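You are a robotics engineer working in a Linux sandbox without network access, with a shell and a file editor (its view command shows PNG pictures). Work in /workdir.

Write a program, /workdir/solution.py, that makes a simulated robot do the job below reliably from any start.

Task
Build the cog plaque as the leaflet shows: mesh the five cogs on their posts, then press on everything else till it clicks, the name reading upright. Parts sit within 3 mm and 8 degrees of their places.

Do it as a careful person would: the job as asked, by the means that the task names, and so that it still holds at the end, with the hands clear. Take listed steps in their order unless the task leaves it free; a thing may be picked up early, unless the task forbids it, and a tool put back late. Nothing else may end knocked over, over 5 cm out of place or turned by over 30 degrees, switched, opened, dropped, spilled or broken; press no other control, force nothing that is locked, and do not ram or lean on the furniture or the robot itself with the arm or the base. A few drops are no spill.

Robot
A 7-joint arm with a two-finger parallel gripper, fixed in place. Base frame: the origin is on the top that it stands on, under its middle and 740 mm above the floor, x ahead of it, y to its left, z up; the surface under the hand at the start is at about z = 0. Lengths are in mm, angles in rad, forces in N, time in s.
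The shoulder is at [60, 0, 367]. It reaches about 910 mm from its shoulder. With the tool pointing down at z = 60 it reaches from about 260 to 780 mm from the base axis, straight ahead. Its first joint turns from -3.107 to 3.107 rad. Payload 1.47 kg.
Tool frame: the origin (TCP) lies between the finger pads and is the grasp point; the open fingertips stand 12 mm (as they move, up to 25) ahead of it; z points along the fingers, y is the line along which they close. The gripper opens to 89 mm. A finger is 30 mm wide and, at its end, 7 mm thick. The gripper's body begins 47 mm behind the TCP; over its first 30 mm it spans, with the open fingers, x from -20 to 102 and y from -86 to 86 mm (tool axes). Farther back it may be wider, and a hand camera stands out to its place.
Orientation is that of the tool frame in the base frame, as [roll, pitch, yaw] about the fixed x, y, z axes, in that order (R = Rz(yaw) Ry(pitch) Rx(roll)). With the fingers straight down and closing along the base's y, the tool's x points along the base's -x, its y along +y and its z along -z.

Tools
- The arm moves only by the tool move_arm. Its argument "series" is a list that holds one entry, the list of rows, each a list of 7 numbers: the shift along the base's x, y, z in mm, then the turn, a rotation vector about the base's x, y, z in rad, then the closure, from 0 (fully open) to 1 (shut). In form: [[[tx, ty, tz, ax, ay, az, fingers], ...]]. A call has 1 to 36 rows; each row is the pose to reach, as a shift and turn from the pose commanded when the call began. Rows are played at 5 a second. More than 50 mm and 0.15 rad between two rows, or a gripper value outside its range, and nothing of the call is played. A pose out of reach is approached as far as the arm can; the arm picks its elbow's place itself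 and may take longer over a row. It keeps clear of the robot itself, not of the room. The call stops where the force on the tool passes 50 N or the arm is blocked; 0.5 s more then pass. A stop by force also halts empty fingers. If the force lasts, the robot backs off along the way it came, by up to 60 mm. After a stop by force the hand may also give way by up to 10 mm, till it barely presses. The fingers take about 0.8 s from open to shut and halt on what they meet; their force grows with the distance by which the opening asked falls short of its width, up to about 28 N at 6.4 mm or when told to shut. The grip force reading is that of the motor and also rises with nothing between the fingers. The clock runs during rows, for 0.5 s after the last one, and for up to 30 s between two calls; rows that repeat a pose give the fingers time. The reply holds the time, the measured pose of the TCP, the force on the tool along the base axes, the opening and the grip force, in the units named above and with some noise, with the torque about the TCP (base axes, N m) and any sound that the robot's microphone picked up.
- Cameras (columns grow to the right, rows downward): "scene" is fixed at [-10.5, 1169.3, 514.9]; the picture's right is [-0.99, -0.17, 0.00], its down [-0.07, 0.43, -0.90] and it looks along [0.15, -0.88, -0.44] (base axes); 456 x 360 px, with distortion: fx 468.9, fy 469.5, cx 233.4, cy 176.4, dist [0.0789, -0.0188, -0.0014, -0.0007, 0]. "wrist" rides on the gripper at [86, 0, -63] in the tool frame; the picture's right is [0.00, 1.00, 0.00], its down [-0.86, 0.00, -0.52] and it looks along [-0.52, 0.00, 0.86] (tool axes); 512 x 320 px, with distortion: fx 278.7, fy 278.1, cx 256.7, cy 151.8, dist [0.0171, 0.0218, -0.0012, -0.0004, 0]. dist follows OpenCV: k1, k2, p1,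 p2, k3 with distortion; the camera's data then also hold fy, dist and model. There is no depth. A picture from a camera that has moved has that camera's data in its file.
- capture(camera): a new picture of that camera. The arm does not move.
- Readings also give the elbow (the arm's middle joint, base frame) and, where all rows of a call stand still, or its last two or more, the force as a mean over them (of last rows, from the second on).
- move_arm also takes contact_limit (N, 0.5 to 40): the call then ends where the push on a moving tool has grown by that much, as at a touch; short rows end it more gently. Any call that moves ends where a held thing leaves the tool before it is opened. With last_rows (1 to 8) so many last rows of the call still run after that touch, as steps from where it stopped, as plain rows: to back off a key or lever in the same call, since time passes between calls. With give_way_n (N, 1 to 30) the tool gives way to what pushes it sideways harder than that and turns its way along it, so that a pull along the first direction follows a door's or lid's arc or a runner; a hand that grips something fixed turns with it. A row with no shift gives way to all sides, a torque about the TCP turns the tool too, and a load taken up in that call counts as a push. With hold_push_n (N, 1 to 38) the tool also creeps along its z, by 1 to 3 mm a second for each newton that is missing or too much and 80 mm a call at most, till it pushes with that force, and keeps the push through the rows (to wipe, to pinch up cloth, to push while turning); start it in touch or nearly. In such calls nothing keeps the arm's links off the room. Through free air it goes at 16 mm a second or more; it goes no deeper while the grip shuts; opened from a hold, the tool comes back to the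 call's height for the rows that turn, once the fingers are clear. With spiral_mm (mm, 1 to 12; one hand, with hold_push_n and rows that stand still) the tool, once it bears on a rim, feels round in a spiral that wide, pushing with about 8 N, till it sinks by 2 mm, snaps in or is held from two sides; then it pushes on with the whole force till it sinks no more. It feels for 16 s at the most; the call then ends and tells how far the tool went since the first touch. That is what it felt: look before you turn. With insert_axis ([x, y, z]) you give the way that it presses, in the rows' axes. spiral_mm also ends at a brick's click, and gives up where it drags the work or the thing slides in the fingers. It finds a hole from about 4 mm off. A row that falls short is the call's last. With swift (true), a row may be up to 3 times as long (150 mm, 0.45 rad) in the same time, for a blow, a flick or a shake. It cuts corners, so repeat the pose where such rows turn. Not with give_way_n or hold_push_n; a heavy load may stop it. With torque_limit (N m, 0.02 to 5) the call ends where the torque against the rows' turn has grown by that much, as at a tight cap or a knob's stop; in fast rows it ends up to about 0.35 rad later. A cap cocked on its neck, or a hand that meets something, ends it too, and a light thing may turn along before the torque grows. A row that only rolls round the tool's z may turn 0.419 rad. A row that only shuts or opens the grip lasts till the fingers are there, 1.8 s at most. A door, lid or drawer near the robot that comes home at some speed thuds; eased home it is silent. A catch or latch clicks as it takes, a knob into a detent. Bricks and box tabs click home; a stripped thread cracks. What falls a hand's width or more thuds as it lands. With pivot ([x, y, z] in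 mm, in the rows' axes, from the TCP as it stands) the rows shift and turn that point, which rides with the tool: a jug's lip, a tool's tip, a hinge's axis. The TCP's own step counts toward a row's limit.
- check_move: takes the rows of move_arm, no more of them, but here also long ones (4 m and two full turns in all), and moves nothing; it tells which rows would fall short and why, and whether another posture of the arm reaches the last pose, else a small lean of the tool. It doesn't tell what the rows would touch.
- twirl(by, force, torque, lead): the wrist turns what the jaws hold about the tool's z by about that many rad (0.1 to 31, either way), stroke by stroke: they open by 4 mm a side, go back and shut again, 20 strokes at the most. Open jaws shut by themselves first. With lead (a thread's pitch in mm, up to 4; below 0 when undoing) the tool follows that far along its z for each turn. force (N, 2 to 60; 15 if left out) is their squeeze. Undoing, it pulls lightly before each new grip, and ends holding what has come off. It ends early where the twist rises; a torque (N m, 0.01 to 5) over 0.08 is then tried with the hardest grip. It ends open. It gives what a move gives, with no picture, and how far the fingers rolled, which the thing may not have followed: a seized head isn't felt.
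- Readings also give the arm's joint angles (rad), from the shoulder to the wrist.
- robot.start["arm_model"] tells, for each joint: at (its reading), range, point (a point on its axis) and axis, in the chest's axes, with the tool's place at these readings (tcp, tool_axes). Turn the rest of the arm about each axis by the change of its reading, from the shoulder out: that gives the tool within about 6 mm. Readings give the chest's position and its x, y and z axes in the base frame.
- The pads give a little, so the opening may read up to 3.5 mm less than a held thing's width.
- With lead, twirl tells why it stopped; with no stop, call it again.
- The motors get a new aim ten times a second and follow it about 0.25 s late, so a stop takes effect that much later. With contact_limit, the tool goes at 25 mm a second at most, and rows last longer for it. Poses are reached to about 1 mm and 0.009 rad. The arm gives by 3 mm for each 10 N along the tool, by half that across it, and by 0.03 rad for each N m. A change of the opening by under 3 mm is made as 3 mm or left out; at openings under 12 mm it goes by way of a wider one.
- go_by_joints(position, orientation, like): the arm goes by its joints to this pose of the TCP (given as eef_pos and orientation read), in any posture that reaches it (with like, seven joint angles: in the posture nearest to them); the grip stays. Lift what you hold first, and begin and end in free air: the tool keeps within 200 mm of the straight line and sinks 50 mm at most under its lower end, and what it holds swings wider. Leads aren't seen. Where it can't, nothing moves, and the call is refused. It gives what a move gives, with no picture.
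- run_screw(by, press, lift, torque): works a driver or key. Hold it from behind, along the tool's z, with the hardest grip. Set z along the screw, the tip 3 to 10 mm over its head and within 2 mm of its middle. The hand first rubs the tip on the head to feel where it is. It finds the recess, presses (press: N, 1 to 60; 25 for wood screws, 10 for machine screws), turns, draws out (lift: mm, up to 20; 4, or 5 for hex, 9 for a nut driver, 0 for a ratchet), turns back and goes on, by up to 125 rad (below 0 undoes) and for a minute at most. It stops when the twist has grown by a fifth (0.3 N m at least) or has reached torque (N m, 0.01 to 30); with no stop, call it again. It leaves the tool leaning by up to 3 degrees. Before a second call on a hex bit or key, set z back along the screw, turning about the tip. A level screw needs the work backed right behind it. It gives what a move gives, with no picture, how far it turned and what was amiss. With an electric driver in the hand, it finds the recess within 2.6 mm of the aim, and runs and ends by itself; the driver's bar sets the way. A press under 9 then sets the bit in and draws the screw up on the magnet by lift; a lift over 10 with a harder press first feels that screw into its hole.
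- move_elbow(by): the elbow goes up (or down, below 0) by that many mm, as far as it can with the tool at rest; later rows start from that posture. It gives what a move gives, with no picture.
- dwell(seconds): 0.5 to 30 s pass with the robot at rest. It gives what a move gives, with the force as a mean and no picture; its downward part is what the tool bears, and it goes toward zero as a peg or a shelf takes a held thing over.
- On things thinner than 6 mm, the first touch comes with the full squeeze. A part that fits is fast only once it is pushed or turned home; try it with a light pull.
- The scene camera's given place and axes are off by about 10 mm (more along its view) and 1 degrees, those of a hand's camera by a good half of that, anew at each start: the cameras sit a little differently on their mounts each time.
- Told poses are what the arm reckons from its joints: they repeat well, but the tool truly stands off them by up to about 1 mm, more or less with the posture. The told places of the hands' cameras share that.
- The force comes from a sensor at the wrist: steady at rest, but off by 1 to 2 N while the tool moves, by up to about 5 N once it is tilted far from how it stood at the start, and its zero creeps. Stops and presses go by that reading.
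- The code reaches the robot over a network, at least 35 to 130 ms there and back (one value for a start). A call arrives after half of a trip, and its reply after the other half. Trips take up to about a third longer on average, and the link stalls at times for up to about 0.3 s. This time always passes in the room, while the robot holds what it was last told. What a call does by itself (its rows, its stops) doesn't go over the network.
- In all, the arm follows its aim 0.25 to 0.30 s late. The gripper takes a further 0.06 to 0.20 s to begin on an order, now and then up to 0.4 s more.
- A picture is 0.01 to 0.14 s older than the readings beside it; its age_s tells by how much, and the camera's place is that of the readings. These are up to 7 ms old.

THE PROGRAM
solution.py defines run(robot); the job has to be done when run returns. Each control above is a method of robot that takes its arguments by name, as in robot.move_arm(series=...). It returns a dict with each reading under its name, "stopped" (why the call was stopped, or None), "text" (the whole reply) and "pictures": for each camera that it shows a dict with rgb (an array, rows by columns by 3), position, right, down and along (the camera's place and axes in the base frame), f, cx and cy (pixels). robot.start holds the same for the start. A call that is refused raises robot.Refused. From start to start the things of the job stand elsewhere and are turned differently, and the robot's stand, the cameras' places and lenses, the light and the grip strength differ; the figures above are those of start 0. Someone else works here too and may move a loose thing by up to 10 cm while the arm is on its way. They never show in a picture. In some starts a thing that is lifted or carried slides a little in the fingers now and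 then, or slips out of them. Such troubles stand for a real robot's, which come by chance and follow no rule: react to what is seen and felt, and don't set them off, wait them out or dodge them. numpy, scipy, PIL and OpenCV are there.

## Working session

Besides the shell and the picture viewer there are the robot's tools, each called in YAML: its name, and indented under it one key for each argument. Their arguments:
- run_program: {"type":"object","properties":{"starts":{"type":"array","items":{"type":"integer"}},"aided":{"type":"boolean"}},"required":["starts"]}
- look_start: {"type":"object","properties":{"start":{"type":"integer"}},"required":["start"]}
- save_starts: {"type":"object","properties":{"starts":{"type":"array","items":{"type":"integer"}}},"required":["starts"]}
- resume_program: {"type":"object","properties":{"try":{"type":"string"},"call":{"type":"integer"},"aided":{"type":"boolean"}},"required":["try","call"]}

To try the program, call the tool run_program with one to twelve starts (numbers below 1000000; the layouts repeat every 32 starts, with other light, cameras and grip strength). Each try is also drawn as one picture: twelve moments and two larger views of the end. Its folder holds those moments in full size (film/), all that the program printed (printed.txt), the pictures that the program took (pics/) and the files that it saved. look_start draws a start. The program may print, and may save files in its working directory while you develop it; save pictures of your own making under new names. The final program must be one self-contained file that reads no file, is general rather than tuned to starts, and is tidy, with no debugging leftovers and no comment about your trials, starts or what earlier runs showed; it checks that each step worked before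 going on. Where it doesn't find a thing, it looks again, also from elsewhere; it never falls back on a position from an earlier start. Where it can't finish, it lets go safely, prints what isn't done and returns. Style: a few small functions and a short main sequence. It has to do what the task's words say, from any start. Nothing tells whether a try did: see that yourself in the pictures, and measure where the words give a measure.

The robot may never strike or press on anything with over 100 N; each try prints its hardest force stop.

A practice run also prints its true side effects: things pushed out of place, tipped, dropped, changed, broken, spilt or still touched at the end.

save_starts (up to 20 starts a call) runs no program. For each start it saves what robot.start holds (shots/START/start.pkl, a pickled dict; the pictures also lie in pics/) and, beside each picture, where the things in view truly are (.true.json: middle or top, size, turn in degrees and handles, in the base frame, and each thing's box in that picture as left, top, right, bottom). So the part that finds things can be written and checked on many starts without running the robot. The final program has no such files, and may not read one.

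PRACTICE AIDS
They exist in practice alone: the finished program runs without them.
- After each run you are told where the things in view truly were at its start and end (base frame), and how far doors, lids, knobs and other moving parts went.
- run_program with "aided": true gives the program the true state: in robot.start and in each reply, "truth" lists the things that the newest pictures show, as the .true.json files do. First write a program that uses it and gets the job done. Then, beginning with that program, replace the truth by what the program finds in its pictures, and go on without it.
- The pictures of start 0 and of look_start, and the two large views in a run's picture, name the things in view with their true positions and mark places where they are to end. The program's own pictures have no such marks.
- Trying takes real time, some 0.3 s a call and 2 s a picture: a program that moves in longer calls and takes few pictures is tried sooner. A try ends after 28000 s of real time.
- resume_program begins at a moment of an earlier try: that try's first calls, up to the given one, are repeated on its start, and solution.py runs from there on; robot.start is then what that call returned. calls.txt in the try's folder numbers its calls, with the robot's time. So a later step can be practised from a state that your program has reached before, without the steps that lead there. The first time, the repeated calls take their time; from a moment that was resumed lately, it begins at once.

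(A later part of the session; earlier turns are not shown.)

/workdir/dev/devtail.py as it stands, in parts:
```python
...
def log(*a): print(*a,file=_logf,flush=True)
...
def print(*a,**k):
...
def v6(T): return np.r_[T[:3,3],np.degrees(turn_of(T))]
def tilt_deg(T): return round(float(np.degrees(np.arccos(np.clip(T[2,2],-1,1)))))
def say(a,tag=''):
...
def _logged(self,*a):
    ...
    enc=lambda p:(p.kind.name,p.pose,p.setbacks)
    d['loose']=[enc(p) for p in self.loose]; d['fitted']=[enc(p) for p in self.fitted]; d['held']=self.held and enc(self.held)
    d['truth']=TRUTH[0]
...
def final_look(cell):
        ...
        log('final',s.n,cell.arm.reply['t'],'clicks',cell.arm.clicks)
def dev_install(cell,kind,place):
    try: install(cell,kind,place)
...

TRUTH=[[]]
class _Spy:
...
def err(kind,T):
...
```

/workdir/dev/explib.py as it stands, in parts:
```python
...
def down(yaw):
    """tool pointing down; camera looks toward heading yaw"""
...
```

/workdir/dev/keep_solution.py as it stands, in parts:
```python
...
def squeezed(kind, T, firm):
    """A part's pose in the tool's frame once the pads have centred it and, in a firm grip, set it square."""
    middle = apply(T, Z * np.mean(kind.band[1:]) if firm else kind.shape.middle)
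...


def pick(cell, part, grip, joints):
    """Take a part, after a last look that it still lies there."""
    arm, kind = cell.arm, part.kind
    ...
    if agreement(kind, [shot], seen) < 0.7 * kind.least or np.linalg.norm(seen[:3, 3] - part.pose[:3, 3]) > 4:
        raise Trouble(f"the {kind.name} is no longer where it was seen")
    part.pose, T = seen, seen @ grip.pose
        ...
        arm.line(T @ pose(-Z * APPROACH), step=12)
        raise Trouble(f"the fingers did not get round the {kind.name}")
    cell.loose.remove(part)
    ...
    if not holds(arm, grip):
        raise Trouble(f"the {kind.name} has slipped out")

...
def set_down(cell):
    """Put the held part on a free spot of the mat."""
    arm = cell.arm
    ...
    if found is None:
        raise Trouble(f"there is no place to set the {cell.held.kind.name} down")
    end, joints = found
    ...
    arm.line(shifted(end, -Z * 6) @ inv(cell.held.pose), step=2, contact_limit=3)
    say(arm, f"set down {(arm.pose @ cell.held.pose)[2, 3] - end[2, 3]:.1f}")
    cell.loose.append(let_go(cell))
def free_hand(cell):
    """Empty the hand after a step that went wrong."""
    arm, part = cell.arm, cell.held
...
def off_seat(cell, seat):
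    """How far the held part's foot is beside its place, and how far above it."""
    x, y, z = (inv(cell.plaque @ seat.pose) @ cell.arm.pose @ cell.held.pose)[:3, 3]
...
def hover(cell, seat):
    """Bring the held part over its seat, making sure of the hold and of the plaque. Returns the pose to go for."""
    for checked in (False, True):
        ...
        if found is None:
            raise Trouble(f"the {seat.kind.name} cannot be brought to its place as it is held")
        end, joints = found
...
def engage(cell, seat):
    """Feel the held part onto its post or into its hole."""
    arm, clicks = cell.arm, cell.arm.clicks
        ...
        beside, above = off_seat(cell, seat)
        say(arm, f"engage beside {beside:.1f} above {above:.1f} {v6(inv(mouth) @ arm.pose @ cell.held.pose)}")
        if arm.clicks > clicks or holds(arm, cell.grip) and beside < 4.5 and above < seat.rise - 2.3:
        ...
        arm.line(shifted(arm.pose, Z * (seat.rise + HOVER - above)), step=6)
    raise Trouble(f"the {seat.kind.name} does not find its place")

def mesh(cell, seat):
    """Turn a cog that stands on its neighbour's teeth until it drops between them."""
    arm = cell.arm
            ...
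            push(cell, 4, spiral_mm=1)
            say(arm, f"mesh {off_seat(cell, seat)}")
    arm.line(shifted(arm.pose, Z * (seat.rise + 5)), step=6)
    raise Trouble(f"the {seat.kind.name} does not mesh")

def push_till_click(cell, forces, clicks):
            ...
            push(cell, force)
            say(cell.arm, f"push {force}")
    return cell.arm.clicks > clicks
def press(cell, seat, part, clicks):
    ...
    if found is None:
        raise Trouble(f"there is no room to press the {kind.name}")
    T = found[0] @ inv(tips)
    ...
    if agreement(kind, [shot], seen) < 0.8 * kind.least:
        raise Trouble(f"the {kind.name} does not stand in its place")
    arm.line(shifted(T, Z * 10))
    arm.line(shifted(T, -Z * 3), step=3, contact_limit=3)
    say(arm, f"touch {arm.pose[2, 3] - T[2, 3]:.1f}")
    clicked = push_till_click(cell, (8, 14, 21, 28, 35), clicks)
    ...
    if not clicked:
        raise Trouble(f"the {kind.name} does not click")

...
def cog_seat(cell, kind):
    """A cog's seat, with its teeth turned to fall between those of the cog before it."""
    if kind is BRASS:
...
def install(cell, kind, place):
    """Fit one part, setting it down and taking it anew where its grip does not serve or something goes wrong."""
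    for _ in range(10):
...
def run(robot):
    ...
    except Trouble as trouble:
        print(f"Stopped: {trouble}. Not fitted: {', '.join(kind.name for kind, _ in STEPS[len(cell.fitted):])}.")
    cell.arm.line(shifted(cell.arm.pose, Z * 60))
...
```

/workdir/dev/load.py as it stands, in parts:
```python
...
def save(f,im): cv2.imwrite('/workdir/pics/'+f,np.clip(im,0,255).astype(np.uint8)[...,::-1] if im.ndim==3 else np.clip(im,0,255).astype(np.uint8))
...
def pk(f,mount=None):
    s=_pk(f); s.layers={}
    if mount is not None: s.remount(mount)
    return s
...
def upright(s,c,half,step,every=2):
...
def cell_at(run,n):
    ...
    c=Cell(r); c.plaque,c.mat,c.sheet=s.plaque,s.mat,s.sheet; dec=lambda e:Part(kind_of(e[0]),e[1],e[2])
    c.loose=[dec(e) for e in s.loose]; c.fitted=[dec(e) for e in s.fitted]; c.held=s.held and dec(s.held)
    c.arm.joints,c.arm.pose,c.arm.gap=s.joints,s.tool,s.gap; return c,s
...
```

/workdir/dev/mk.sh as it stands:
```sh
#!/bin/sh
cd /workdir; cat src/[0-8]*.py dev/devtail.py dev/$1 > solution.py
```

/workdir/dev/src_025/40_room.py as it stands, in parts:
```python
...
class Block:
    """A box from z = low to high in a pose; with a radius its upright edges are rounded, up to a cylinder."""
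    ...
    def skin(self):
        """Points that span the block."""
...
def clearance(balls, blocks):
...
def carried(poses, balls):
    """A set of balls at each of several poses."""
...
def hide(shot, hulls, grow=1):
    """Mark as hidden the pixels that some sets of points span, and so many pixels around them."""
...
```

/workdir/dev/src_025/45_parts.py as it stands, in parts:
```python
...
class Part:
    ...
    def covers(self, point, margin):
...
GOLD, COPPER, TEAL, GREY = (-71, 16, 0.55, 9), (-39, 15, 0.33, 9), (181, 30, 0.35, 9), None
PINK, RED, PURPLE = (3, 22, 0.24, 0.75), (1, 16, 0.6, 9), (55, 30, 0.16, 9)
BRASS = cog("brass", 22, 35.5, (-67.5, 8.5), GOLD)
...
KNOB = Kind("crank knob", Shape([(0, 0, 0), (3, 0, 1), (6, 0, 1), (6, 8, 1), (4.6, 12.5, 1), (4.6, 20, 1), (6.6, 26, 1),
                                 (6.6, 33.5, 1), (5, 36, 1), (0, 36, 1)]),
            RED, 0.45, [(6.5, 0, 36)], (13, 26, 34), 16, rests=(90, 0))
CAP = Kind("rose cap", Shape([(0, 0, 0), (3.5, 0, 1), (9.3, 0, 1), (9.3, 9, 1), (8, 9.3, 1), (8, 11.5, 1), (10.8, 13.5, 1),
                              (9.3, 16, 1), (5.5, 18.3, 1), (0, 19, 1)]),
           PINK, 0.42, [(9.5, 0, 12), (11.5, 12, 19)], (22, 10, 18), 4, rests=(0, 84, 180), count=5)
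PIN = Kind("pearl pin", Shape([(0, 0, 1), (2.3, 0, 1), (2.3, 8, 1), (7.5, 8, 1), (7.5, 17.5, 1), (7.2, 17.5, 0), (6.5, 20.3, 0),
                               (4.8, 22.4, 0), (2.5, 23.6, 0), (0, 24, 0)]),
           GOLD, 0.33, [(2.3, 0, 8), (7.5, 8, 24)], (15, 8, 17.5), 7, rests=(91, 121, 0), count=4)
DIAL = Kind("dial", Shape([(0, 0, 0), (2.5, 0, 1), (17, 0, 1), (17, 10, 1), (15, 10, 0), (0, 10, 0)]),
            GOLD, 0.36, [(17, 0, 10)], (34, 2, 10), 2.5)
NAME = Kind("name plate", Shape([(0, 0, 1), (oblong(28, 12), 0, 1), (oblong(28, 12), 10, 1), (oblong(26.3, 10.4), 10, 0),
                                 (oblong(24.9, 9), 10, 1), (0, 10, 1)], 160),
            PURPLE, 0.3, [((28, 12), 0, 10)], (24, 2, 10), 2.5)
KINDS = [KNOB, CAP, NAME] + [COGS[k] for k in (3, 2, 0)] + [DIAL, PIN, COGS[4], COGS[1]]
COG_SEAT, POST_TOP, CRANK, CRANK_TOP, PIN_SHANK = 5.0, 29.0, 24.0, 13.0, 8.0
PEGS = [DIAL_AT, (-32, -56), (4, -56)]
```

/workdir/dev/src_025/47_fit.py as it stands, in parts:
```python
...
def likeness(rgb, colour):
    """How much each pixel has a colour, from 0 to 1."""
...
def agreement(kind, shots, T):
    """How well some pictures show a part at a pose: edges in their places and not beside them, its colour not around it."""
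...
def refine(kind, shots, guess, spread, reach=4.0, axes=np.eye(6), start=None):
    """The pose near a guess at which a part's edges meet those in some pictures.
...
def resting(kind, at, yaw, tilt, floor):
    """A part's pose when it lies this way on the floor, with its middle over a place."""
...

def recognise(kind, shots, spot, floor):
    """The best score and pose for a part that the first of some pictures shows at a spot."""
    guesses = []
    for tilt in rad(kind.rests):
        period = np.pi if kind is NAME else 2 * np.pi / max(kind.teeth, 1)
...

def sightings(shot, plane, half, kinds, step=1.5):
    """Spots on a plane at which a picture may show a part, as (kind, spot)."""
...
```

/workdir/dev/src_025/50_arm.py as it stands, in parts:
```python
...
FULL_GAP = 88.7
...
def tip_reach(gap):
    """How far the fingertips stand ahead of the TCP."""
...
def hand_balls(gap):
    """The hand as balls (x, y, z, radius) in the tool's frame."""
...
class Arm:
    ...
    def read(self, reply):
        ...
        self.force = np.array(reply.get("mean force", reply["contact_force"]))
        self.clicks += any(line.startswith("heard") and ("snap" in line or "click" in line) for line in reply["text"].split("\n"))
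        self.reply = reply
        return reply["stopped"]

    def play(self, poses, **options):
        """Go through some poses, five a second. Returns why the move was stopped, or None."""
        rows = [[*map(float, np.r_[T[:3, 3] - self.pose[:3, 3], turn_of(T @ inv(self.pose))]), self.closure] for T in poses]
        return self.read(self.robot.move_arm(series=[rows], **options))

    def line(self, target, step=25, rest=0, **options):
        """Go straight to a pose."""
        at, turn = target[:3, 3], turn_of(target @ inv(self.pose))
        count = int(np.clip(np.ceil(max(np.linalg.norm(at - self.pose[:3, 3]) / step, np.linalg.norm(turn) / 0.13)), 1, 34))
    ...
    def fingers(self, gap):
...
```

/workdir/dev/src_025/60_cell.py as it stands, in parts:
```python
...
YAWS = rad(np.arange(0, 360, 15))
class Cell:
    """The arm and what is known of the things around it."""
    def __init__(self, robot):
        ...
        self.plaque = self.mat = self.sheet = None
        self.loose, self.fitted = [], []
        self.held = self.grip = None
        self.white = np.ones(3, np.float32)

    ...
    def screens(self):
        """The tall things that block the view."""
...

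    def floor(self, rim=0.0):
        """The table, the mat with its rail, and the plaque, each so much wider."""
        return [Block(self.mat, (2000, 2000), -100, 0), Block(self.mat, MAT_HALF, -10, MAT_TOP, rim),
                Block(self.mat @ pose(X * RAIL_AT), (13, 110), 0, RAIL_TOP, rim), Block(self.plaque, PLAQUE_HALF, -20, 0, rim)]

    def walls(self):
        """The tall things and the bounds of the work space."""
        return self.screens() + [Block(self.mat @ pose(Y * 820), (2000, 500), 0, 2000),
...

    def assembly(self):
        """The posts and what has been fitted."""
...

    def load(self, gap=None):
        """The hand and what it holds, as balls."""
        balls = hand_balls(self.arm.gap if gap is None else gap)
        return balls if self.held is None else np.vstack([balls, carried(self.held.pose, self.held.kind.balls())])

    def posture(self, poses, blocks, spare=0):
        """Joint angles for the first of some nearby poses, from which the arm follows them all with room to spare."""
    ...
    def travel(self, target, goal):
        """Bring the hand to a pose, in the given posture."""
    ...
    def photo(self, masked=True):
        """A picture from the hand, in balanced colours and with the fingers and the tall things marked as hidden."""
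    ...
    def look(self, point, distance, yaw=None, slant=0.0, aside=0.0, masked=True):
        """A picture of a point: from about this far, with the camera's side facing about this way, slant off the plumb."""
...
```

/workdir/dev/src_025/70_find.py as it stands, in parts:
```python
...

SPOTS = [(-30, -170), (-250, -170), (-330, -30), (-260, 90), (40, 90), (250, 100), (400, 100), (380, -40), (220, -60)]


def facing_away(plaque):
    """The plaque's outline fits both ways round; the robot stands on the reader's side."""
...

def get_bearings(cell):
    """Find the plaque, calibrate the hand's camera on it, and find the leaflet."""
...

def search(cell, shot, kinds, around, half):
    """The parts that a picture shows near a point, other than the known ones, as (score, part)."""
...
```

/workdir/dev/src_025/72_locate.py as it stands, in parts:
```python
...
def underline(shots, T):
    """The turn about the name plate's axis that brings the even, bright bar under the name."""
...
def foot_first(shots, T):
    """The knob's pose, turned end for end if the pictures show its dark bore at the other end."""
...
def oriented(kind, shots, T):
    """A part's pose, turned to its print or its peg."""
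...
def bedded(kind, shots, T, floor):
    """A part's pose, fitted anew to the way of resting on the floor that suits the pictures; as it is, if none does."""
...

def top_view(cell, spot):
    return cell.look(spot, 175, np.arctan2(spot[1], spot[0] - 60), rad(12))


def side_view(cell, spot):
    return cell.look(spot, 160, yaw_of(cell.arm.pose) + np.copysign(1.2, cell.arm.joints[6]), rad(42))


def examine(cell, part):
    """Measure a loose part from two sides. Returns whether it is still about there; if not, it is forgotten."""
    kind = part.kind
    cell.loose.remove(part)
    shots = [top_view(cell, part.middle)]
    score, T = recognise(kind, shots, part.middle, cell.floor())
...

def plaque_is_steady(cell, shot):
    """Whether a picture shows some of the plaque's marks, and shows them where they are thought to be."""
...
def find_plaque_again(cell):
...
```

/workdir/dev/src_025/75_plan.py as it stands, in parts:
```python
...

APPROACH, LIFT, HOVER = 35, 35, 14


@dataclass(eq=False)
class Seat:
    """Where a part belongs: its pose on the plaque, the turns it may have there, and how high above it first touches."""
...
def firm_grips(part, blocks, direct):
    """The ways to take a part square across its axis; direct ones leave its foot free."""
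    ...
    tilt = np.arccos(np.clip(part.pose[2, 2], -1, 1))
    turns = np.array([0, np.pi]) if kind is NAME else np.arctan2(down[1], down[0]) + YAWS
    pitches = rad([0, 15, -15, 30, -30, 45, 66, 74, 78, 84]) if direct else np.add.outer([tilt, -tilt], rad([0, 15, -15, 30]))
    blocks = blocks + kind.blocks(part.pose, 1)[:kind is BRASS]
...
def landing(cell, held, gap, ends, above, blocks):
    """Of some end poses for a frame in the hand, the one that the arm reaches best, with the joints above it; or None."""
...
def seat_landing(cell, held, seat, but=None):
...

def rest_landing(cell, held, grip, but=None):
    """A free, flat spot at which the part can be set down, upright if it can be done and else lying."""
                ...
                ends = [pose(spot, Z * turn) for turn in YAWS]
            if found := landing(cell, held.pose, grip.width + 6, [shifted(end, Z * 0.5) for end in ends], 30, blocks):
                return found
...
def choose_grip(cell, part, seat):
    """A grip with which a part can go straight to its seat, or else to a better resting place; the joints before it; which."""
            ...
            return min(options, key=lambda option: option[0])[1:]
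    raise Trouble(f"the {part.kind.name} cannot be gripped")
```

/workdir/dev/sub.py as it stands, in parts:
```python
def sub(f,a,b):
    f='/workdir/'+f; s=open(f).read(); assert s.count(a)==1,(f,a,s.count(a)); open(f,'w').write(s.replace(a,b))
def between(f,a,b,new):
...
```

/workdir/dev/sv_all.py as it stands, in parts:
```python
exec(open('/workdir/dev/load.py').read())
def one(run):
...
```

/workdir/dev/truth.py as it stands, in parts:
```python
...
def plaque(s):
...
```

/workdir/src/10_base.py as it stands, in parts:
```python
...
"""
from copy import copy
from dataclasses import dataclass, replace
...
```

```bash
cd /workdir; python3 - <<'E'
exec(open('/workdir/dev/sub.py').read())
# ---- arm
sub('src/50_arm.py','''        self.clicks += any(line.startswith("heard") and ("snap" in line or "click" in line) for line in reply["text"].split("\\n"))
''','''        heard = " ".join(line for line in reply["text"].split("\\n") if line.startswith("heard"))
        self.clicks += ("snap" in heard or "click" in heard) - ("pop" in heard)
''')
sub('src/50_arm.py','''        return self.read(self.robot.move_arm(series=[rows], **options))
''','''        try:
            return self.read(self.robot.move_arm(series=[rows], **options))
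        except self.robot.Refused as refusal:
            raise Trouble(f"a move was refused: {refusal}") from refusal
''')
# ---- cell
sub('src/60_cell.py','''        self.loose, self.fitted = [], []
''','''        self.loose = []         # with poses in the base frame
        self.fitted = {}        # by (kind, place), with poses in the plaque's frame
''')
sub('src/60_cell.py','''        self.held = self.grip = None
''','''        self.held = None        # with its pose in the tool's frame
        self.grip = None
''')
between('src/60_cell.py','    def floor(self','    def walls','''    def floor(self, rim=0.0):
        """The table, the mat with its rail, the plaque and the discs of the fitted cogs, each so much wider."""
        discs = [rod(part.pose, part.kind.slices[0][0] - 3, -COG_SEAT, 5) for part in self.placed() if part.kind.teeth]
        return [Block(self.mat, (2000, 2000), -100, 0), Block(self.mat, MAT_HALF, -10, MAT_TOP, rim),
                Block(self.mat @ pose(X * RAIL_AT), (13, 110), 0, RAIL_TOP, rim), Block(self.plaque, PLAQUE_HALF, -20, 0, rim), *discs]

''')
between('src/60_cell.py','    def assembly(self','    def load(self','''    def placed(self, but=None):
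        """The fitted parts, with poses in the base frame."""
        return [Part(part.kind, self.plaque @ part.pose) for part in self.fitted.values() if part is not but]

    def posts(self):
        blocks = [rod(self.plaque @ pose([*kind.post, 0]), radius, 0, high, 0.5)
                  for kind in COGS for radius, high in ((7, COG_SEAT), (3, POST_TOP))]
        return blocks + [rod(self.plaque @ pose([*at, 0]), 2, 0, 7) for at in PEGS]

    def obstacles(self, but=None):
        fitted = [block for part in self.placed(but) for block in part.kind.blocks(part.pose, 0.7)]
        loose = [block for part in self.loose if part is not but for block in part.kind.blocks(part.pose, 2)]
        return self.floor(2.5) + self.walls() + self.posts() + fitted + loose

''')
sub('src/60_cell.py','''    def load(self, gap=None):
        """The hand and what it holds, as balls."""
        balls = hand_balls(self.arm.gap if gap is None else gap)
''','''    def load(self):
        """The hand and what it holds, as balls."""
        balls = hand_balls(self.arm.gap)
''')
# ---- find
between('src/70_find.py','def search(',None,'''def search(cell, shot, kind, around, half):
    """The parts of a kind that a picture shows near a point, other than the known ones, as (score, part)."""
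    shot = copy(shot)
    shot.hidden = shot.hidden.copy()
    alike = [block for part in cell.placed() if part.kind.colour == kind.colour for block in part.kind.blocks(part.pose)]
    hide(shot, [block.skin() for block in alike + cell.posts()], 2)
    others, found = [part for part in cell.loose if part.kind is not kind], []
    for spot in sightings(shot, pose([around[0], around[1], cell.mat[2, 3] + 13]), (half, half), kind):
        if not any(part.covers(spot, 2) for part in others):
            score, T = recognise(kind, [shot], spot, cell.floor())
            part = Part(kind, T)
            if score > 0.75 * kind.least and not any(other.covers(part.middle, 4) for other in others + cell.placed()):
                found.append((score, part))
    return found


def take_in(cell, shots):
    """Add the best sightings in some pictures to the loose parts, for each kind of which too few are known."""
    for kind in KINDS:
        def lacking():
            return sum(part.kind is kind for part in [*cell.loose, *cell.fitted.values()]) < kind.count

        found = []
        for shot in shots if lacking() else []:
            ahead = shot.pose[:3, 2]
            found += search(cell, shot, kind, shot.eye - ahead * shot.eye[2] / ahead[2], 300)
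        for _, part in sorted(found, key=lambda both: -both[0]):
            if lacking() and not any(other.kind is kind and other.covers(part.middle, 6) for other in cell.loose):
                cell.loose.append(part)


def survey(cell, spots=SPOTS, yaw=None):
    """Look over some spots of the mat's frame for the loose parts."""
    cell.arm.fingers(14)
    shots = []
    for x, y in spots:
        with suppress(Trouble):
            shots.append(cell.look(apply(cell.mat, [x, y, 10]), 320, yaw))
    take_in(cell, shots)
''')
sub('src/10_base.py','from copy import','from contextlib import suppress\nfrom copy import')
sub('src/70_find.py','(380, -40), (220, -60)]\n','''(380, -40), (220, -60)]
OTHER_SPOTS = [(0, 0), (-150, 130), (-380, 120), (-450, -120), (-300, -300), (-80, -280), (200, -150), (480, -100), (500, 150),
               (300, 260), (150, 130)]
''')
between('src/47_fit.py','def sightings(',None,'''def sightings(shot, plane, half, kind, step=1.5):
    """Spots on a plane at which a picture may show a part of a kind: by its colour, its teeth or its round rim."""
    rgb, valid = shot.flatten(plane, half, step)
    radius, maps = kind.shape.radii.max(), []
    if kind is not DIAL:
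        tint = (likeness(rgb, kind.colour) * valid).astype(np.float32)
        faint = {GREY: 0.06, PURPLE: 0.04}.get(kind.colour, 0.1)
        maps.append((blur(tint, 0.5 * radius / step) - blur(tint, 1.5 * radius / step), faint))
    if kind.teeth or kind is DIAL:
        grey = np.sqrt(blur(rgb.mean(2), 0.6) + 6)
        slope = cv2.Sobel(grey, cv2.CV_32F, 1, 0) + 1j * cv2.Sobel(grey, cv2.CV_32F, 0, 1)
        grain = slope ** 2 / (abs(slope) ** 2 + 6) * valid
        cells = np.arange(-28, 29) * step
        around = cells + 1j * cells[:, None]
        ring = np.exp(-0.5 * ((abs(around) - radius + (3 if kind.teeth else 1)) / 1.8) ** 2)
        ring = ring / ring.sum() * np.exp(2j * np.angle(around)) * (-1 if kind.teeth else 1)
        maps.append((sum(cv2.filter2D(part(grain).astype(np.float32), -1, part(ring)) for part in (np.real, np.imag)), 0.13))
    for score, least in maps:
        rows, columns = np.nonzero((score == ndimage.maximum_filter(score, int(2 * radius / step))) & (score > least) & valid)
        for k in np.argsort(-score[rows, columns])[:kind.count + 3]:
            yield apply(plane, [*((np.array([columns[k], rows[k]]) - np.array(score.shape[::-1]) // 2) * step), 0])
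''')
sub('src/47_fit.py','''def recognise(kind, shots, spot, floor):
    """The best score and pose for a part that the first of some pictures shows at a spot."""
    guesses = []
''','''def recognise(kind, shots, spot, floor, hints=()):
    """The best score and pose for a part that the first of some pictures shows at a spot, or that is near a hinted pose."""
    guesses = list(hints)
''')
# ---- locate
between('src/72_locate.py','def top_view(','def plaque_is_steady','''def views(cell, spot):
    """Close pictures of a spot: from above, then from one side, then from the other."""
    yield cell.look(spot, 175, np.arctan2(spot[1], spot[0] - 60), rad(12))
    yaw, turn = yaw_of(cell.arm.pose), np.copysign(1.2, cell.arm.joints[6])
    for side in (turn, -turn):
        yield cell.look(spot, 160, yaw + side, rad(42))


def spot_again(cell, part, shot):
    """The best sighting in a picture of a part that was last seen about there; None if there is none."""
    kind = part.kind
    score, T = recognise(kind, [shot], part.middle, cell.floor(), [part.pose])
    found = [(score, Part(kind, T))] if score > 0.75 * kind.least else []
    if score < kind.least + 0.1:
        found += search(cell, shot, kind, part.middle, 130)
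    found = [(score - np.linalg.norm(seen.middle - part.middle) / 150, seen) for score, seen in found
             if not any(other.covers(seen.middle, 4) for other in cell.loose)]
    return max(found, key=lambda both: both[0])[1] if found else None


def examine(cell, part):
    """Measure a loose part from two sides. Returns whether it is still about there; if not, it is forgotten."""
    kind = part.kind
    above = next(views(cell, part.middle))
    cell.loose.remove(part)
    seen = spot_again(cell, part, above)
    for beside in side_views(cell, seen.middle) if seen else ():
        shots = [above, beside]
        T = recognise(kind, shots, seen.middle, cell.floor(), [seen.pose])[1]
        log("examine", above.n, [round(agreement(kind, [shot], T), 2) for shot in shots], "tilt", tilt_deg(T))
        if min(agreement(kind, [shot], T) for shot in shots) > 0.7 * kind.least:
            if kind is KNOB:
                T = foot_first(shots + [cell.look(seen.middle, 160, np.arctan2(y, x), rad(45)) for x, y in (T[:2, 2], -T[:2, 2])], T)
            T = refine(kind, shots, T, [3, 3, 3, 0.15, 0.15, 0.2], 1.5)
            part.pose = oriented(kind, shots, bedded(kind, shots, T, cell.floor()))
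            cell.loose.append(part)
            return True
    return False


def locate(cell, kind):
    """A loose part of a kind, freshly measured, or None. One on the plaque comes first, a troublesome or lying one last."""
    def order(part):
        return part.setbacks - part.pose[2, 2] / 3 - 3 * (abs(apply(inv(cell.plaque), part.middle)[:2]) < PLAQUE_HALF).all()

    lost = []
    for looked in range(4):
        if looked == 3:
            cell.loose = []
            survey(cell, OTHER_SPOTS, yaw_of(cell.mat) + 1)
        if looked:
            survey(cell, lost if looked == 1 else SPOTS)
        for part in sorted((part for part in cell.loose if part.kind is kind), key=order):
            if examine(cell, part):
                return part
            lost.append(apply(inv(cell.mat), part.middle)[:2])
            if order(part) < -1:
                survey(cell, lost[-1:])
    return None


def read_turn(cell, part):
    """Measure how far a fitted part that can spin is turned from the leaflet's picture."""
    kind, T = part.kind, cell.plaque @ part.pose
    shots = [top_view(cell, T[:3, 3]), next(side_views(cell, T[:3, 3]))]
    fits = [refine(kind, shots, T @ pose(turn=Z * turn), [1, 1, 0.5, 0.005, 0.005, 0.2], 2) for turn in (0, -0.1, 0.1)]
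    T = oriented(kind, shots, max(fits, key=lambda fit: agreement(kind, shots, fit)))
    log("crank" if kind is BRASS else "hands", shots[0].n, v6(inv(cell.plaque) @ T), err(kind, T))
    part.pose = pose(part.pose[:3, 3], Z * yaw_of(inv(cell.plaque) @ T))
    return yaw_of(part.pose)


''')
between('src/72_locate.py','def views(','def spot_again','''def top_view(cell, spot):
    return cell.look(spot, 175, np.arctan2(spot[1], spot[0] - 60), rad(12))


def side_views(cell, spot):
    """Slanting pictures of a spot, from one side of where the hand is and then from the other."""
    yaw, turn = yaw_of(cell.arm.pose), np.copysign(1.2, cell.arm.joints[6])
    return (cell.look(spot, 160, yaw + side, rad(42)) for side in (turn, -turn))


''')
sub('src/72_locate.py','next(views(cell, part.middle))','top_view(cell, part.middle)')
sub('src/72_locate.py','''            if order(part) < -1:
                survey(cell, lost[-1:])
''','''            if order(part) < -1:
                break
''')
# ---- plan
sub('src/75_plan.py','''    turns = np.array([0, np.pi]) if kind is NAME else np.arctan2(down[1], down[0]) + YAWS
''','''    turns = FLATS.get(kind, np.arctan2(down[1], down[0]) + YAWS)
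''')
sub('src/75_plan.py','APPROACH, LIFT, HOVER = 35, 35, 14\n','''APPROACH, LIFT, HOVER = 35, 35, 14
FLATS = {NAME: rad([0, 180]), BRASS: rad(np.arange(22.5, 360, 45))}    # the turns at which the pads lie flat on a part
''')
sub('src/75_plan.py','def rest_landing(cell, held, grip, but=None):','def rest_landing(cell, held, grip, but=None, slack=0.5):')
sub('src/75_plan.py','shifted(end, Z * 0.5)','shifted(end, Z * slack)')
E
cat > src/80_act.py <<'E'


# ---------------------------------------------------------------- handling

def holds(arm, grip):
    return abs(arm.gap - grip.width + 0.4) < 2.2 if grip.firm else arm.gap > 8


def squeezed(kind, T, firm):
    """A part's pose in the tool's frame once the pads have centred it and, in a firm grip, set it square."""
    middle = apply(T, Z * np.mean(kind.band[1:]) if firm else kind.shape.middle)
    turn = np.cross(T[:3, 1] * np.sign(T[1, 1]), Y) if kind is NAME else np.cross(T[:3, 2], unit(T[:3, 2] * [1, 0, 1]))
    return pose(middle * [1, 0, 1], turn * firm) @ pose(-middle) @ T


def grasp(cell, part, grip, joints):
    """Shut the fingers on a part, after a last look that it is still there."""
    arm, kind = cell.arm, part.kind
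    arm.fingers(grip.opening + 14)
    cell.travel(part.pose @ grip.pose @ pose(-Z * APPROACH), joints)
    shot = cell.photo()
    seen = refine(kind, [shot], part.pose, [2, 2, 0.2, 0.005, 0.005, 0.05], 3)
    log("last look", shot.n, round(agreement(kind, [shot], seen), 2), seen[:3, 3] - part.pose[:3, 3], err(kind, seen))
    if agreement(kind, [shot], seen) < 0.7 * kind.least or np.linalg.norm(seen[:3, 3] - part.pose[:3, 3]) > 4:
        raise Trouble(f"the {kind.name} is no longer where it was seen")
    part.pose, T = seen, seen @ grip.pose
    arm.fingers(grip.opening)
    arm.line(T @ pose(-Z * 20))
    arm.line(T @ pose(-Z * 5), step=4, contact_limit=4)
    to_floor = clearance(carried(T, hand_balls(grip.opening)[:28]), cell.floor()) < 1.2
    arm.line(T @ pose(Z * 2.5 * to_floor), step=2, contact_limit=3)
    around = (inv(T) @ arm.pose)[2, 3] > (-3.5 if to_floor else -2.2)
    if around:
        arm.fingers(0)
    say(arm, f"short {-(inv(T) @ arm.pose)[2, 3]:.1f} shut")
    if not (around and holds(arm, grip)):
        part.misses += (T,)
        arm.fingers(grip.opening)
        arm.line(T @ pose(-Z * APPROACH), step=12)
        raise Trouble(f"the fingers did not get round the {kind.name}")


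def release(arm):
    """Open the fingers a little and lift them clear."""
    arm.fingers(arm.gap + 6.4)
    arm.line(shifted(arm.pose, Z * 45), step=12)


def pick(cell, part, grip, joints):
    arm, kind = cell.arm, part.kind
    grasp(cell, part, grip, joints)
    cell.loose.remove(part)
    cell.held = Part(kind, squeezed(kind, inv(arm.pose) @ part.pose, grip.firm), part.setbacks)
    cell.grip = replace(grip, pose=inv(cell.held.pose))
    arm.line(shifted(arm.pose, Z * LIFT), step=12)
    if not holds(arm, grip):
        raise Trouble(f"the {kind.name} has slipped out")


def check_hold(cell, shot):
    """Measure how the part sits between the fingers. Returns whether it is seen there."""
    arm, kind = cell.arm, cell.held.kind
    if not holds(arm, cell.grip):
        raise Trouble(f"the {kind.name} has slipped out")
    T = arm.pose @ inv(cell.grip.pose)
    across, sight = arm.pose[:3, 1], unit(apply(T, kind.shape.middle) - shot.eye)
    axes = block_diag(*(np.c_[np.cross(across, way), across, way] for way in (sight, T[:3, 2])))
    pads = apply(T, Z * np.mean(kind.band[1:]))
    tips = rad([0, 12, -12, 25, -25])
    fits = [refine(kind, [shot], pose(pads, across * tip) @ pose(-pads) @ T, [2, 1.2, 0.1, 0.01, 0.03, 0.06], 3, axes) for tip in tips]
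    scores = np.array([agreement(kind, [shot], fit) for fit in fits]) - 0.07 * (tips != 0)
    seen = fits[np.argmax(scores)]
    log("in hand", shot.n, (scores * 100).astype(int), (seen[:3, 3] - T[:3, 3]) @ axes[:3, :3], np.degrees(turn_of(seen @ inv(T))) @ axes[3:, 3:], err(kind, seen))
    if scores.max() > 0.55 * kind.least:
        cell.held.pose = inv(arm.pose) @ seen
    return scores.max() > 0.55 * kind.least


def let_go(cell):
    """Leave the held part where it is. Returns the part."""
    part, cell.held = cell.held, None
    part.pose = cell.arm.pose @ part.pose
    cell.loose.append(part)
    release(cell.arm)
    return part


def set_down(cell):
    """Put the held part on a free spot of the mat."""
    arm = cell.arm
    found = rest_landing(cell, cell.held, cell.grip) or rest_landing(cell, cell.held, cell.grip, slack=5)
    if found is None:
        raise Trouble(f"there is no place to set the {cell.held.kind.name} down")
    end, joints = found
    cell.travel(shifted(end, Z * 30) @ inv(cell.held.pose), joints)
    if cell.grip.firm:
        check_hold(cell, cell.photo())
    arm.line(shifted(end, Z * 14) @ inv(cell.held.pose))
    arm.line(shifted(end, -Z * 12) @ inv(cell.held.pose), step=2, contact_limit=3)
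    say(arm, f"set down {(arm.pose @ cell.held.pose)[2, 3] - end[2, 3]:.1f}")
    let_go(cell)


def free_hand(cell):
    """Empty the hand after a step that went wrong."""
    arm = cell.arm
    if cell.held and arm.gap > 3:
        with suppress(Trouble):
            set_down(cell)
    if cell.held and arm.gap > 3:
        arm.line(shifted(arm.pose, -Z * arm.pose[2, 3]), step=5, contact_limit=3)
    if cell.held:
        part = let_go(cell)
        part.pose = resting(part.kind, part.middle, 0, 0, cell.floor())


# ---------------------------------------------------------------- fitting parts

def push(cell, force, **options):
    return cell.arm.line(cell.arm.pose, rest=2, hold_push_n=force, insert_axis=[0, 0, -1], **options)


def off_seat(cell, seat):
    """How far the held part's foot is beside its place, and how far above it."""
    x, y, z = (inv(cell.plaque @ seat.pose) @ cell.arm.pose @ cell.held.pose)[:3, 3]
    return np.hypot(x, y), z


def hover(cell, seat):
    """Bring the held part over its seat, making sure of the hold and of the plaque. Returns the pose to go for."""
    for checked in (False, True):
        found = seat_landing(cell, cell.held, seat)
        if found is None:
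            raise Trouble(f"the {seat.kind.name} cannot be brought to its place as it is held")
        end, joints = found
        cell.travel(shifted(end, Z * (seat.rise - seat.left + HOVER)) @ inv(cell.held.pose), joints)
        shot = cell.photo()
        if not check_hold(cell, shot) and cell.held.setbacks < 3:
            raise Trouble(f"the {seat.kind.name} does not sit well in the fingers")
        if checked or plaque_is_steady(cell, shot):
            return end
        find_plaque_again(cell)


def engage(cell, seat):
    """Feel the held part onto its post or into its hole."""
    arm, clicks = cell.arm, cell.arm.clicks
    for width in (3.5, 5):
        mouth = shifted(hover(cell, seat), Z * (seat.rise - seat.left))
        arm.line(shifted(mouth, Z * 3) @ inv(cell.held.pose), step=4, contact_limit=4)
        if holds(arm, cell.grip):
            push(cell, 5, spiral_mm=width)
        beside, above = off_seat(cell, seat)
        say(arm, f"engage beside {beside:.1f} above {above:.1f} {v6(inv(mouth) @ arm.pose @ cell.held.pose)}")
        if arm.clicks > clicks or holds(arm, cell.grip) and beside < 4.5 and above < seat.rise - 2.3:
            return
        arm.line(shifted(arm.pose, Z * (seat.rise + HOVER - above)), step=6)
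    raise Trouble(f"the {seat.kind.name} does not find its place")


def mesh(cell, seat):
    """Turn a cog that stands on its neighbour's teeth until it drops between them."""
    arm = cell.arm
    for share in (0.25, -0.5, 0.75, -0.35, -0.3, None):
        if off_seat(cell, seat)[1] < 2.5:
            return
        if share:
            foot = (arm.pose @ cell.held.pose)[:3, 3]
            arm.line(pose(foot + Z * 2.5, Z * share * 2 * np.pi / seat.kind.teeth) @ pose(-foot) @ arm.pose)
            push(cell, 4, spiral_mm=1)
            say(arm, f"mesh {off_seat(cell, seat)}")
    arm.line(shifted(arm.pose, Z * (seat.rise + 5)), step=6)
    raise Trouble(f"the {seat.kind.name} does not mesh")


def seen_in_seat(cell, seat, part, least, rises=(0,)):
    """The pose in which a picture shows a part in its seat; Trouble if it is not there or shows better higher up."""
    kind, shot, home = seat.kind, cell.photo(), cell.plaque @ seat.pose
    T = home @ pose(Z * seat.left / 2, Z * yaw_of(inv(home) @ part.pose))
    spread = [0.7, 0.7, 0.3, 0.005, 0.005, 0.1] if kind.teeth else [0.7, 0.7, 1.5, 0.05, 0.05, 0.05]
    fits = [refine(kind, [shot], shifted(T, Z * rise), spread, 2.5) for rise in rises]
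    scores = [agreement(kind, [shot], fit) for fit in fits]
    log("in seat", shot.n, (np.array(scores) * 100).astype(int), v6(inv(T) @ fits[0]), err(kind, fits[0]))
    if scores[0] < max(least * kind.least, max(scores) - 0.1):
        raise Trouble(f"the {kind.name} does not stand in its place")
    return fits[0]


def push_till_click(cell, forces, clicks, **options):
    """Push ever harder until a further click is heard, then ease off."""
    for force in forces:
        if cell.arm.clicks <= clicks:
            push(cell, force, **options)
            say(cell.arm, f"push {force}")
    cell.arm.line(shifted(cell.arm.pose, Z * max(0.3 * cell.arm.force[2], 0)))


def press(cell, seat, part, clicks):
    """Press a part that stands in its seat home with the shut fingertips, which give way sideways so that the push is straight."""
    arm, kind = cell.arm, seat.kind
    top = apply(cell.plaque @ seat.pose, Z * kind.shape.levels[-1])
    tips = pose(Z * tip_reach(0), Y * np.pi)
    found = landing(cell, tips, 0, [pose(top, Z * turn) for turn in YAWS], 35, cell.obstacles(but=part))
    if found is None:
        raise Trouble(f"there is no room to press the {kind.name}")
    T = found[0] @ inv(tips)
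    arm.fingers(0)
    cell.travel(shifted(T, Z * 35), found[1])
    seen_in_seat(cell, seat, part, 0.8)
    arm.line(shifted(T, Z * 10))
    arm.line(shifted(T, -Z * 4), step=3, contact_limit=3)
    say(arm, f"touch {arm.pose[2, 3] - T[2, 3]:.1f}")
    push_till_click(cell, (8, 14, 20, 26, 33), clicks, give_way_n=1)
    arm.line(shifted(arm.pose, Z * 35), step=12)
    if arm.clicks <= clicks:
        raise Trouble(f"the {kind.name} does not click")


def seat_part(cell, seat):
    """Fit the held part. Returns it, with its pose on the plaque."""
    arm, kind, clicks = cell.arm, seat.kind, cell.arm.clicks
    engage(cell, seat)
    if kind.teeth:
        mesh(cell, seat)
    elif kind is not PIN:
        push_till_click(cell, (12, 18), clicks)
    part = let_go(cell)
    if kind.teeth:
        part.pose = seen_in_seat(cell, seat, part, 0.5, (0, 5))
    elif arm.clicks <= clicks:
        press(cell, seat, part, clicks)
    cell.loose.remove(part)
    return Part(kind, pose(seat.pose[:3, 3], Z * yaw_of(inv(cell.plaque) @ part.pose)))


def twist(cell, handle, axis, angle):
    """Take a fitted part and turn it about an upright axis."""
    arm, part, blocks = cell.arm, Part(handle.kind, cell.plaque @ handle.pose), cell.obstacles(but=handle)
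    turns = np.array([pose(axis, Z * angle * share) @ pose(-axis) for share in np.linspace(0, 1, 12)])
    for grip in sorted(firm_grips(part, blocks, True), key=lambda grip: grip.cost):
        T = part.pose @ grip.pose
        if clearance(carried(turns @ T, hand_balls(grip.width + 6)), blocks).min() > 0:
            joints = cell.posture([T @ pose(-Z * APPROACH), T, turns[-1] @ T], blocks)
            if joints is not None:
                grasp(cell, part, grip, joints)
                arm.play(turns @ arm.pose, contact_limit=15)
                say(arm, f"twisted {np.degrees(angle):.0f}")
                return release(arm)
    raise Trouble(f"the {part.kind.name} cannot be gripped")
E
cat > src/85_main.py <<'E'


# ---------------------------------------------------------------- the job

STEPS = ([(kind, kind.post) for kind in COGS] + [(KNOB, BRASS.post)] + [(CAP, kind.post) for kind in COGS]
         + [(PIN, hole) for hole in HOLES] + [(DIAL, DIAL_AT), (NAME, NAME_AT)])
ANY_TURN, NO_TURN = rad(np.arange(0, 360, 10)), np.zeros(1)


def cog_seat(cell, kind):
    """A cog's seat, with its teeth turned to fall between those of the cog before it."""
    if kind is BRASS:
        return Seat(kind, pose([*kind.post, COG_SEAT]), NO_TURN, POST_TOP - COG_SEAT)
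    before = cell.fitted[STEPS[COGS.index(kind) - 1]]
    x, y = np.subtract(kind.post, before.kind.post)
    line = np.arctan2(y, x)
    turn = line + np.pi - (np.pi - before.kind.teeth * (line - yaw_of(before.pose))) / kind.teeth
    return Seat(kind, pose([*kind.post, COG_SEAT], Z * turn), np.arange(kind.teeth) * 2 * np.pi / kind.teeth, POST_TOP - COG_SEAT)


def seat_for(cell, kind, place):
    if kind.teeth:
        return cog_seat(cell, kind)
    if kind is KNOB:
        brass = cell.fitted[BRASS, place]
        read_turn(cell, brass)
        return Seat(kind, brass.pose @ KNOB_ON_BRASS, ANY_TURN, CRANK_TOP - KNOB_ON_BRASS[2, 3], 1)
    if kind is CAP:
        return Seat(kind, pose([*place, CAP_SEAT]), ANY_TURN, POST_TOP - CAP_SEAT)
    if kind is PIN:
        return Seat(kind, pose([*place, -PIN_SHANK]), ANY_TURN, PIN_SHANK, 4, rad(11))
    return Seat(kind, pose([*place, 0]), NO_TURN, PEG_TOP)


def install(cell, kind, place):
    """Fit one part, setting it down and taking it anew where its grip does not serve or something goes wrong."""
    for _ in range(10):
        try:
            log("==", kind.name, place, cell.arm.reply["t"])
            seat = seat_for(cell, kind, place)
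            part = locate(cell, kind)
            if part is None:
                return print(f"No loose {kind.name} is found.")
            part.setbacks += 1
            grip, joints, direct = choose_grip(cell, part, seat)
            log("at", part.middle, "tilt", tilt_deg(part.pose), "yaw", round(np.degrees(yaw_of(part.pose)), 1), "key", np.degrees(grip.key), inv(grip.pose)[:3, 3], round(grip.width), round(grip.opening), "direct" if direct else "stage" if grip.firm else "loose", err(kind, part.pose))
            pick(cell, part, grip, joints)
            if direct:
                cell.fitted[kind, place] = seat_part(cell, seat)
                return None
            cell.held.setbacks -= 2
            set_down(cell)
        except Trouble as trouble:
            print(f"Trying again: {trouble}.")
            free_hand(cell)
    return print(f"The {kind.name} could not be fitted.")


def straighten(cell, kind, place):
    """Turn the crank or the dial, which spin on their posts, until it points as in the leaflet. Returns whether it does."""
    handle, part = cell.fitted[kind, place], cell.fitted[BRASS if kind is KNOB else kind, place]
    for _ in range(8):
        try:
            off = read_turn(cell, part)
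            if kind is KNOB:
                handle.pose = part.pose @ KNOB_ON_BRASS
            if abs(off) < rad(3.5):
                return True
            twist(cell, handle, apply(cell.plaque, [*place, 0]), -np.clip(off, -0.8, 0.8))
        except Trouble as trouble:
            print(f"Trying again: {trouble}.")
    return False


def inspect(cell):
    """Look over the plaque, and strike off the pressed-on parts that are not seen in their places."""
    cell.arm.fingers(FULL_GAP)
    shots = [cell.look(cell.plaque[:3, 3], 220, yaw_of(cell.plaque) + np.pi / 2, rad(10), aside) for aside in (-70, 70)]
    for step, part in list(cell.fitted.items()):
        fits = [refine(part.kind, [shot], cell.plaque @ part.pose, [1, 1, 0.5, 0.005, 0.005, 0.05], 2.5) for shot in shots]
        score = max(agreement(part.kind, [shot], fit) for shot, fit in zip(shots, fits))
        log("inspect", shots[0].n, part.kind.name, round(score / part.kind.least, 2))
        if not part.kind.teeth and score < 0.5 * part.kind.least:
            del cell.fitted[step]


def build(cell):
    """Go through the steps that are still open. Nothing is pressed on before all the cogs are in."""
    for kind, place in [step for step in STEPS if step not in cell.fitted]:
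        install(cell, kind, place)
        if (kind, place) not in cell.fitted:
            if kind.teeth:
                return
        elif kind in (KNOB, DIAL) and not straighten(cell, kind, place):
            print(f"Not done: the {kind.name} does not point as in the leaflet.")


def run(robot):
    cell = Cell(robot)
    try:
        get_bearings(cell)
        log("bearings", cell.arm.reply["t"], v6(cell.arm.mount), v6(cell.plaque), cell.sheet is not None)
        survey(cell)
        log("survey", cell.arm.reply["t"], len(cell.loose))
        for _ in range(2):
            if len(cell.fitted) < len(STEPS):
                build(cell)
                inspect(cell)
    except Trouble as trouble:
        print(f"Stopped: {trouble}.")
        free_hand(cell)
        cell.arm.line(shifted(cell.arm.pose, Z * 60))
    undone = [kind.name for kind, place in STEPS if (kind, place) not in cell.fitted]
    print(f"Not fitted: {', '.join(undone)}." if undone else "All parts are fitted.")
    final_look(cell)
E
python3 - <<'E'
exec(open('/workdir/dev/sub.py').read())
between('src/45_parts.py','COG_SEAT, POST_TOP',None,'''COG_SEAT, CAP_SEAT, POST_TOP, PEG_TOP = 5.0, 22.0, 29.0, 6.0     # heights over the plaque
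CRANK, CRANK_TOP, PIN_SHANK = 24.0, 13.0, 8.0
KNOB_ON_BRASS = pose([CRANK, 0, 6])
PEGS = [DIAL_AT, (-32, -56), (4, -56)]
''')
sub('dev/devtail.py',"d['fitted']=[enc(p) for p in self.fitted]","d['fitted']=[enc(p) for p in self.fitted.values()]")
between('dev/devtail.py','def dev_install','TRUTH=[[]]','')
sub('dev/load.py',"c.fitted=[dec(e) for e in s.fitted]","c.fitted={STEPS[i]:dec(e) for i,e in enumerate(s.fitted)}")
sub('dev/load.py',"def tilt_deg(T)","def err(*a): return ''\ndef tilt_deg(T)")
sub('dev/load.py',"s.layers={}\n","s.layers={}; s.n=int(f[-6:-3])\n")
E
sh dev/mk.sh none.py; python3 -m pyflakes solution.py 2>&1 | head; cat dev/sv_all.py
```

```text
python3.13: No module named pyflakes
exec(open('/workdir/dev/load.py').read())
def one(run):
    c=data_cell(run); shots=[data_shot(c,run,n) for n in data(run)['survey']]; sc={}; t0=time.process_time()
    take_in(c,shots,sc); return run,[(p.kind.name,p.pose,sc[p]) for p in c.loose],time.process_time()-t0
runs=[r for r in RUNS if len(sys.argv)<2 or str(layout(r)) in sys.argv[1:]]
res=pmap(one,runs); pickle.dump(res,open('/workdir/dev/sv.pk','wb'))
nm=nf=0
for run,found,dt in res:
    T=truths(run); found=[(Part(kind_of(n),P),s) for n,P,s in found]; msg=[]
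    near=lambda p,t: p.kind is kind_of(t['name']) and np.linalg.norm((p.middle-t['centre'])[:2])<12
    for t in T:
        if not any(near(p,t) for p,_ in found): msg.append(f"MISS {t['name']} {t['centre']} {t['tilt']}"); nm+=1
    for p,s in found:
        if not any(near(p,t) for t in T):
            unk=sum(kind_of(t['name']) is p.kind for t in T)<p.kind.count
            msg.append(f"{'unk' if unk else 'FALSE'} {p.kind.name} {p.middle.round()} {s:.2f}"); nf+=not unk
    print(run,f'{dt:.0f}s',msg)
print('miss',nm,'false',nf)
```

```bash
cd /workdir; python3 - <<'E'
exec(open('/workdir/dev/sub.py').read())
sub('src/85_main.py','''        if not part.kind.teeth and score < 0.5 * part.kind.least:
            del cell.fitted[step]
''','''        if not part.kind.teeth and score < 0.5 * part.kind.least or part.kind is NAME and underline(shots, fits[0]):
            del cell.fitted[step]
            cell.loose.append(Part(part.kind, fits[0]))
''')
sub('src/85_main.py','that are not seen in their places."""','that are not seen in their places, the name upright."""')
E
cat > dev/lint.py <<'E'
import ast,sys,builtins,symtable
f=sys.argv[1]; src=open(f).read(); top=symtable.symtable(src,f,'exec')
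defined={s.get_name() for s in top.get_symbols() if s.is_assigned() or s.is_imported() or s.is_namespace()}
used=set()
def walk(t):
    for s in t.get_symbols():
        if s.is_referenced() and (s.is_global() or t is top): used.add(s.get_name())
        if t is not top and t.get_type()=='function' and s.is_local() and not s.is_referenced() and not s.get_name().startswith(('_','.')) and not s.is_free():
            if not any(c for c in t.get_children() if s.get_name() in [x.get_name() for x in c.get_symbols()]): print('unused local',t.get_name(),s.get_name())
    for c in t.get_children(): walk(c)
walk(top)
print('undefined',used-defined-set(dir(builtins))); print('unused',defined-used)
tree=ast.parse(src); attrs={n.attr for n in ast.walk(tree) if isinstance(n,ast.Attribute) and isinstance(n.ctx,ast.Load)}
print('unused methods',[m.name for c in tree.body if isinstance(c,ast.ClassDef) for m in c.body if isinstance(m,ast.FunctionDef) and m.name not in attrs and not m.name.startswith('__')])
E
sh dev/mk.sh none.py; python3 dev/lint.py solution.py
cat > dev/t15.py <<'E'
exec(open('/workdir/dev/load.py').read())
# inspect on old final pictures; mask check
for run in sorted(glob.glob('/workdir/runs/025*')):
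    n=int(sorted(glob.glob(run+'/p*.pk'))[-1][-6:-3]); c,s=cell_at(run.split('/')[-1],n)
    out=[]
    for p in c.fitted.values():
        fit=refine(p.kind,[s],c.plaque@p.pose,[1,1,.5,.005,.005,.05],2.5); out.append(agreement(p.kind,[s],fit)/p.kind.least)
    print(run[-2:],np.round(out,1),underline([s],fit))
c,s=cell_at('025_start49',68); s.hidden[:]=0; hide(s,[b.skin() for b in c.screens()],3); im=s.rgb.copy(); im[s.hidden>0]*=[1,.7,1.2]; save('a.png',im)
c,s=cell_at('025_start40',17); c.loose=[]; t0=time.process_time(); take_in(c,[cell_at('025_start40',n)[1] for n in range(9,18)]); print(len(c.loose),time.process_time()-t0)
E
python3 dev/t15.py
```

```text
unused local refind_plaque yaws
unused local calibrate reach
unused local __init__ r0
unused local __init__ paint
unused local __init__ r1
unused local finger_hulls T
unused local finger_hulls pieces
unused local finger_hulls side
unused local balls ahead
unused local balls across
unused local placed but
unused local posts self
unused local face T
unused local face points
unused local crank_peg radii
unused local pad_places turn
unused local seat_landing lean
unused local rest_landing slack
unused local rest_landing outward
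unused local rest_landing roll
unused local check_hold pads
unused local seen_in_seat spread
unused local press top
unused local twist axis
undefined set()
unused {'run', 'keep'}
unused methods []
33 [1.4 1.  1.2 1.4 1.2 1.1 1.3 1.1 1.2 1.7 0.8 1.6 1.8 1.8 1.5 1.1 1.5] 0.0
34 [1.3 0.6 1.1 1.3 1.2 0.9 1.4 1.3 1.2 1.6 1.  1.4 1.7 1.8 1.6 1.1 1.4] 0.0
35 [1.5 1.  1.2 1.4 1.3 1.4 1.4 1.5 1.2 1.  2.  1.2 1.5] 0.0
36 [1.4 0.9 1.2 1.3 1.2 0.9 1.2 1.5 1.2 1.5 0.8 0.6 1.8 1.8 1.3 1.1 1.5] 0.0
37 [1.5 1.1 1.3 1.4 1.2 1.1 1.4 1.4 1.1 1.4 1.  1.3 1.8 1.9 1.5 1.2 1.4] 0.0
40 [1.4 1.1 1.1 1.4 1.5 1.  1.6 1.4 1.5 1.3 1.9 1.9 2.  0.  1.4 1.6] 0.0
41 [1.7 1.1 1.4 1.5 1.2 1.1 1.4 1.6 1.2 1.7 1.1 1.9 1.9 1.8 1.3 1.9] 0.0
43 [1.5 1.1 1.3 1.3 1.4 1.1 1.2 1.6 1.5 1.5 1.2 1.6 1.9 2.  1.7 1.3 1.8] 0.0
44 [1.5 1.2 1.4 1.5 1.2 1.1 1.5 1.2 1.5 1.7 1.  2.  2.  2.  1.9 1.5 1.9] 0.0
45 [1.5 1.1 1.3 1.5 1.4 0.9 1.3 1.4 1.6 1.6 1.1 2.  1.9 2.  1.8 1.3 1.7] 0.0
49 [1.6 1.1 1.3 1.3 1.2 1.  1.2 1.4 1.1 1.4 1.8 1.9 1.7 1.6 1.3 1.6] 0.0
51 [1.6 1.  1.2 1.3 1.3 1.  1.3 1.2 1.3 1.4 1.  1.3 1.8 1.9 1.2 1.2 1.6] 0.0
17 69.745864443
```

View /workdir/pics/a.png

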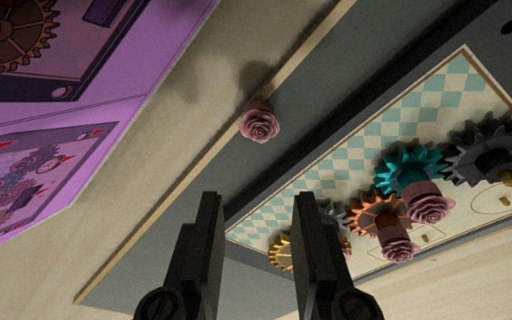

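```bash
cd /workdir; python3 - <<'E'
exec(open('/workdir/dev/sub.py').read())
between('src/85_main.py','def inspect(','def build(','''def shows(shot, kind, T):
    """Whether a picture shows a part at a pose, and the name plate with its name upright."""
    fit = refine(kind, [shot], T, [1, 1, 0.5, 0.005, 0.005, 0.05], 2.5)
    log("shows", shot.n, kind.name, round(agreement(kind, [shot], fit) / kind.least, 2))
    return agreement(kind, [shot], fit) > 0.6 * kind.least and not (kind is NAME and underline([shot], fit))


def inspect(cell):
    """Look over the plaque from well above it, and count the pressed-on parts that are not in their places as loose again."""
    cell.arm.fingers(FULL_GAP)
    overview = cell.look(cell.plaque[:3, 3], 230, yaw_of(cell.plaque) + np.pi / 2, rad(15))
    for step, part in list(cell.fitted.items()):
        kind, T = part.kind, cell.plaque @ part.pose
        if not (kind.teeth or shows(overview, kind, T) or shows(top_view(cell, T[:3, 3]), kind, T)):
            del cell.fitted[step]
            cell.loose.append(Part(kind, T))


''')
E
sh dev/mk.sh none.py; python3 dev/lint.py solution.py | grep -v 'unused local'
```

```text
undefined set()
unused {'run', 'keep'}
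unused methods []
```

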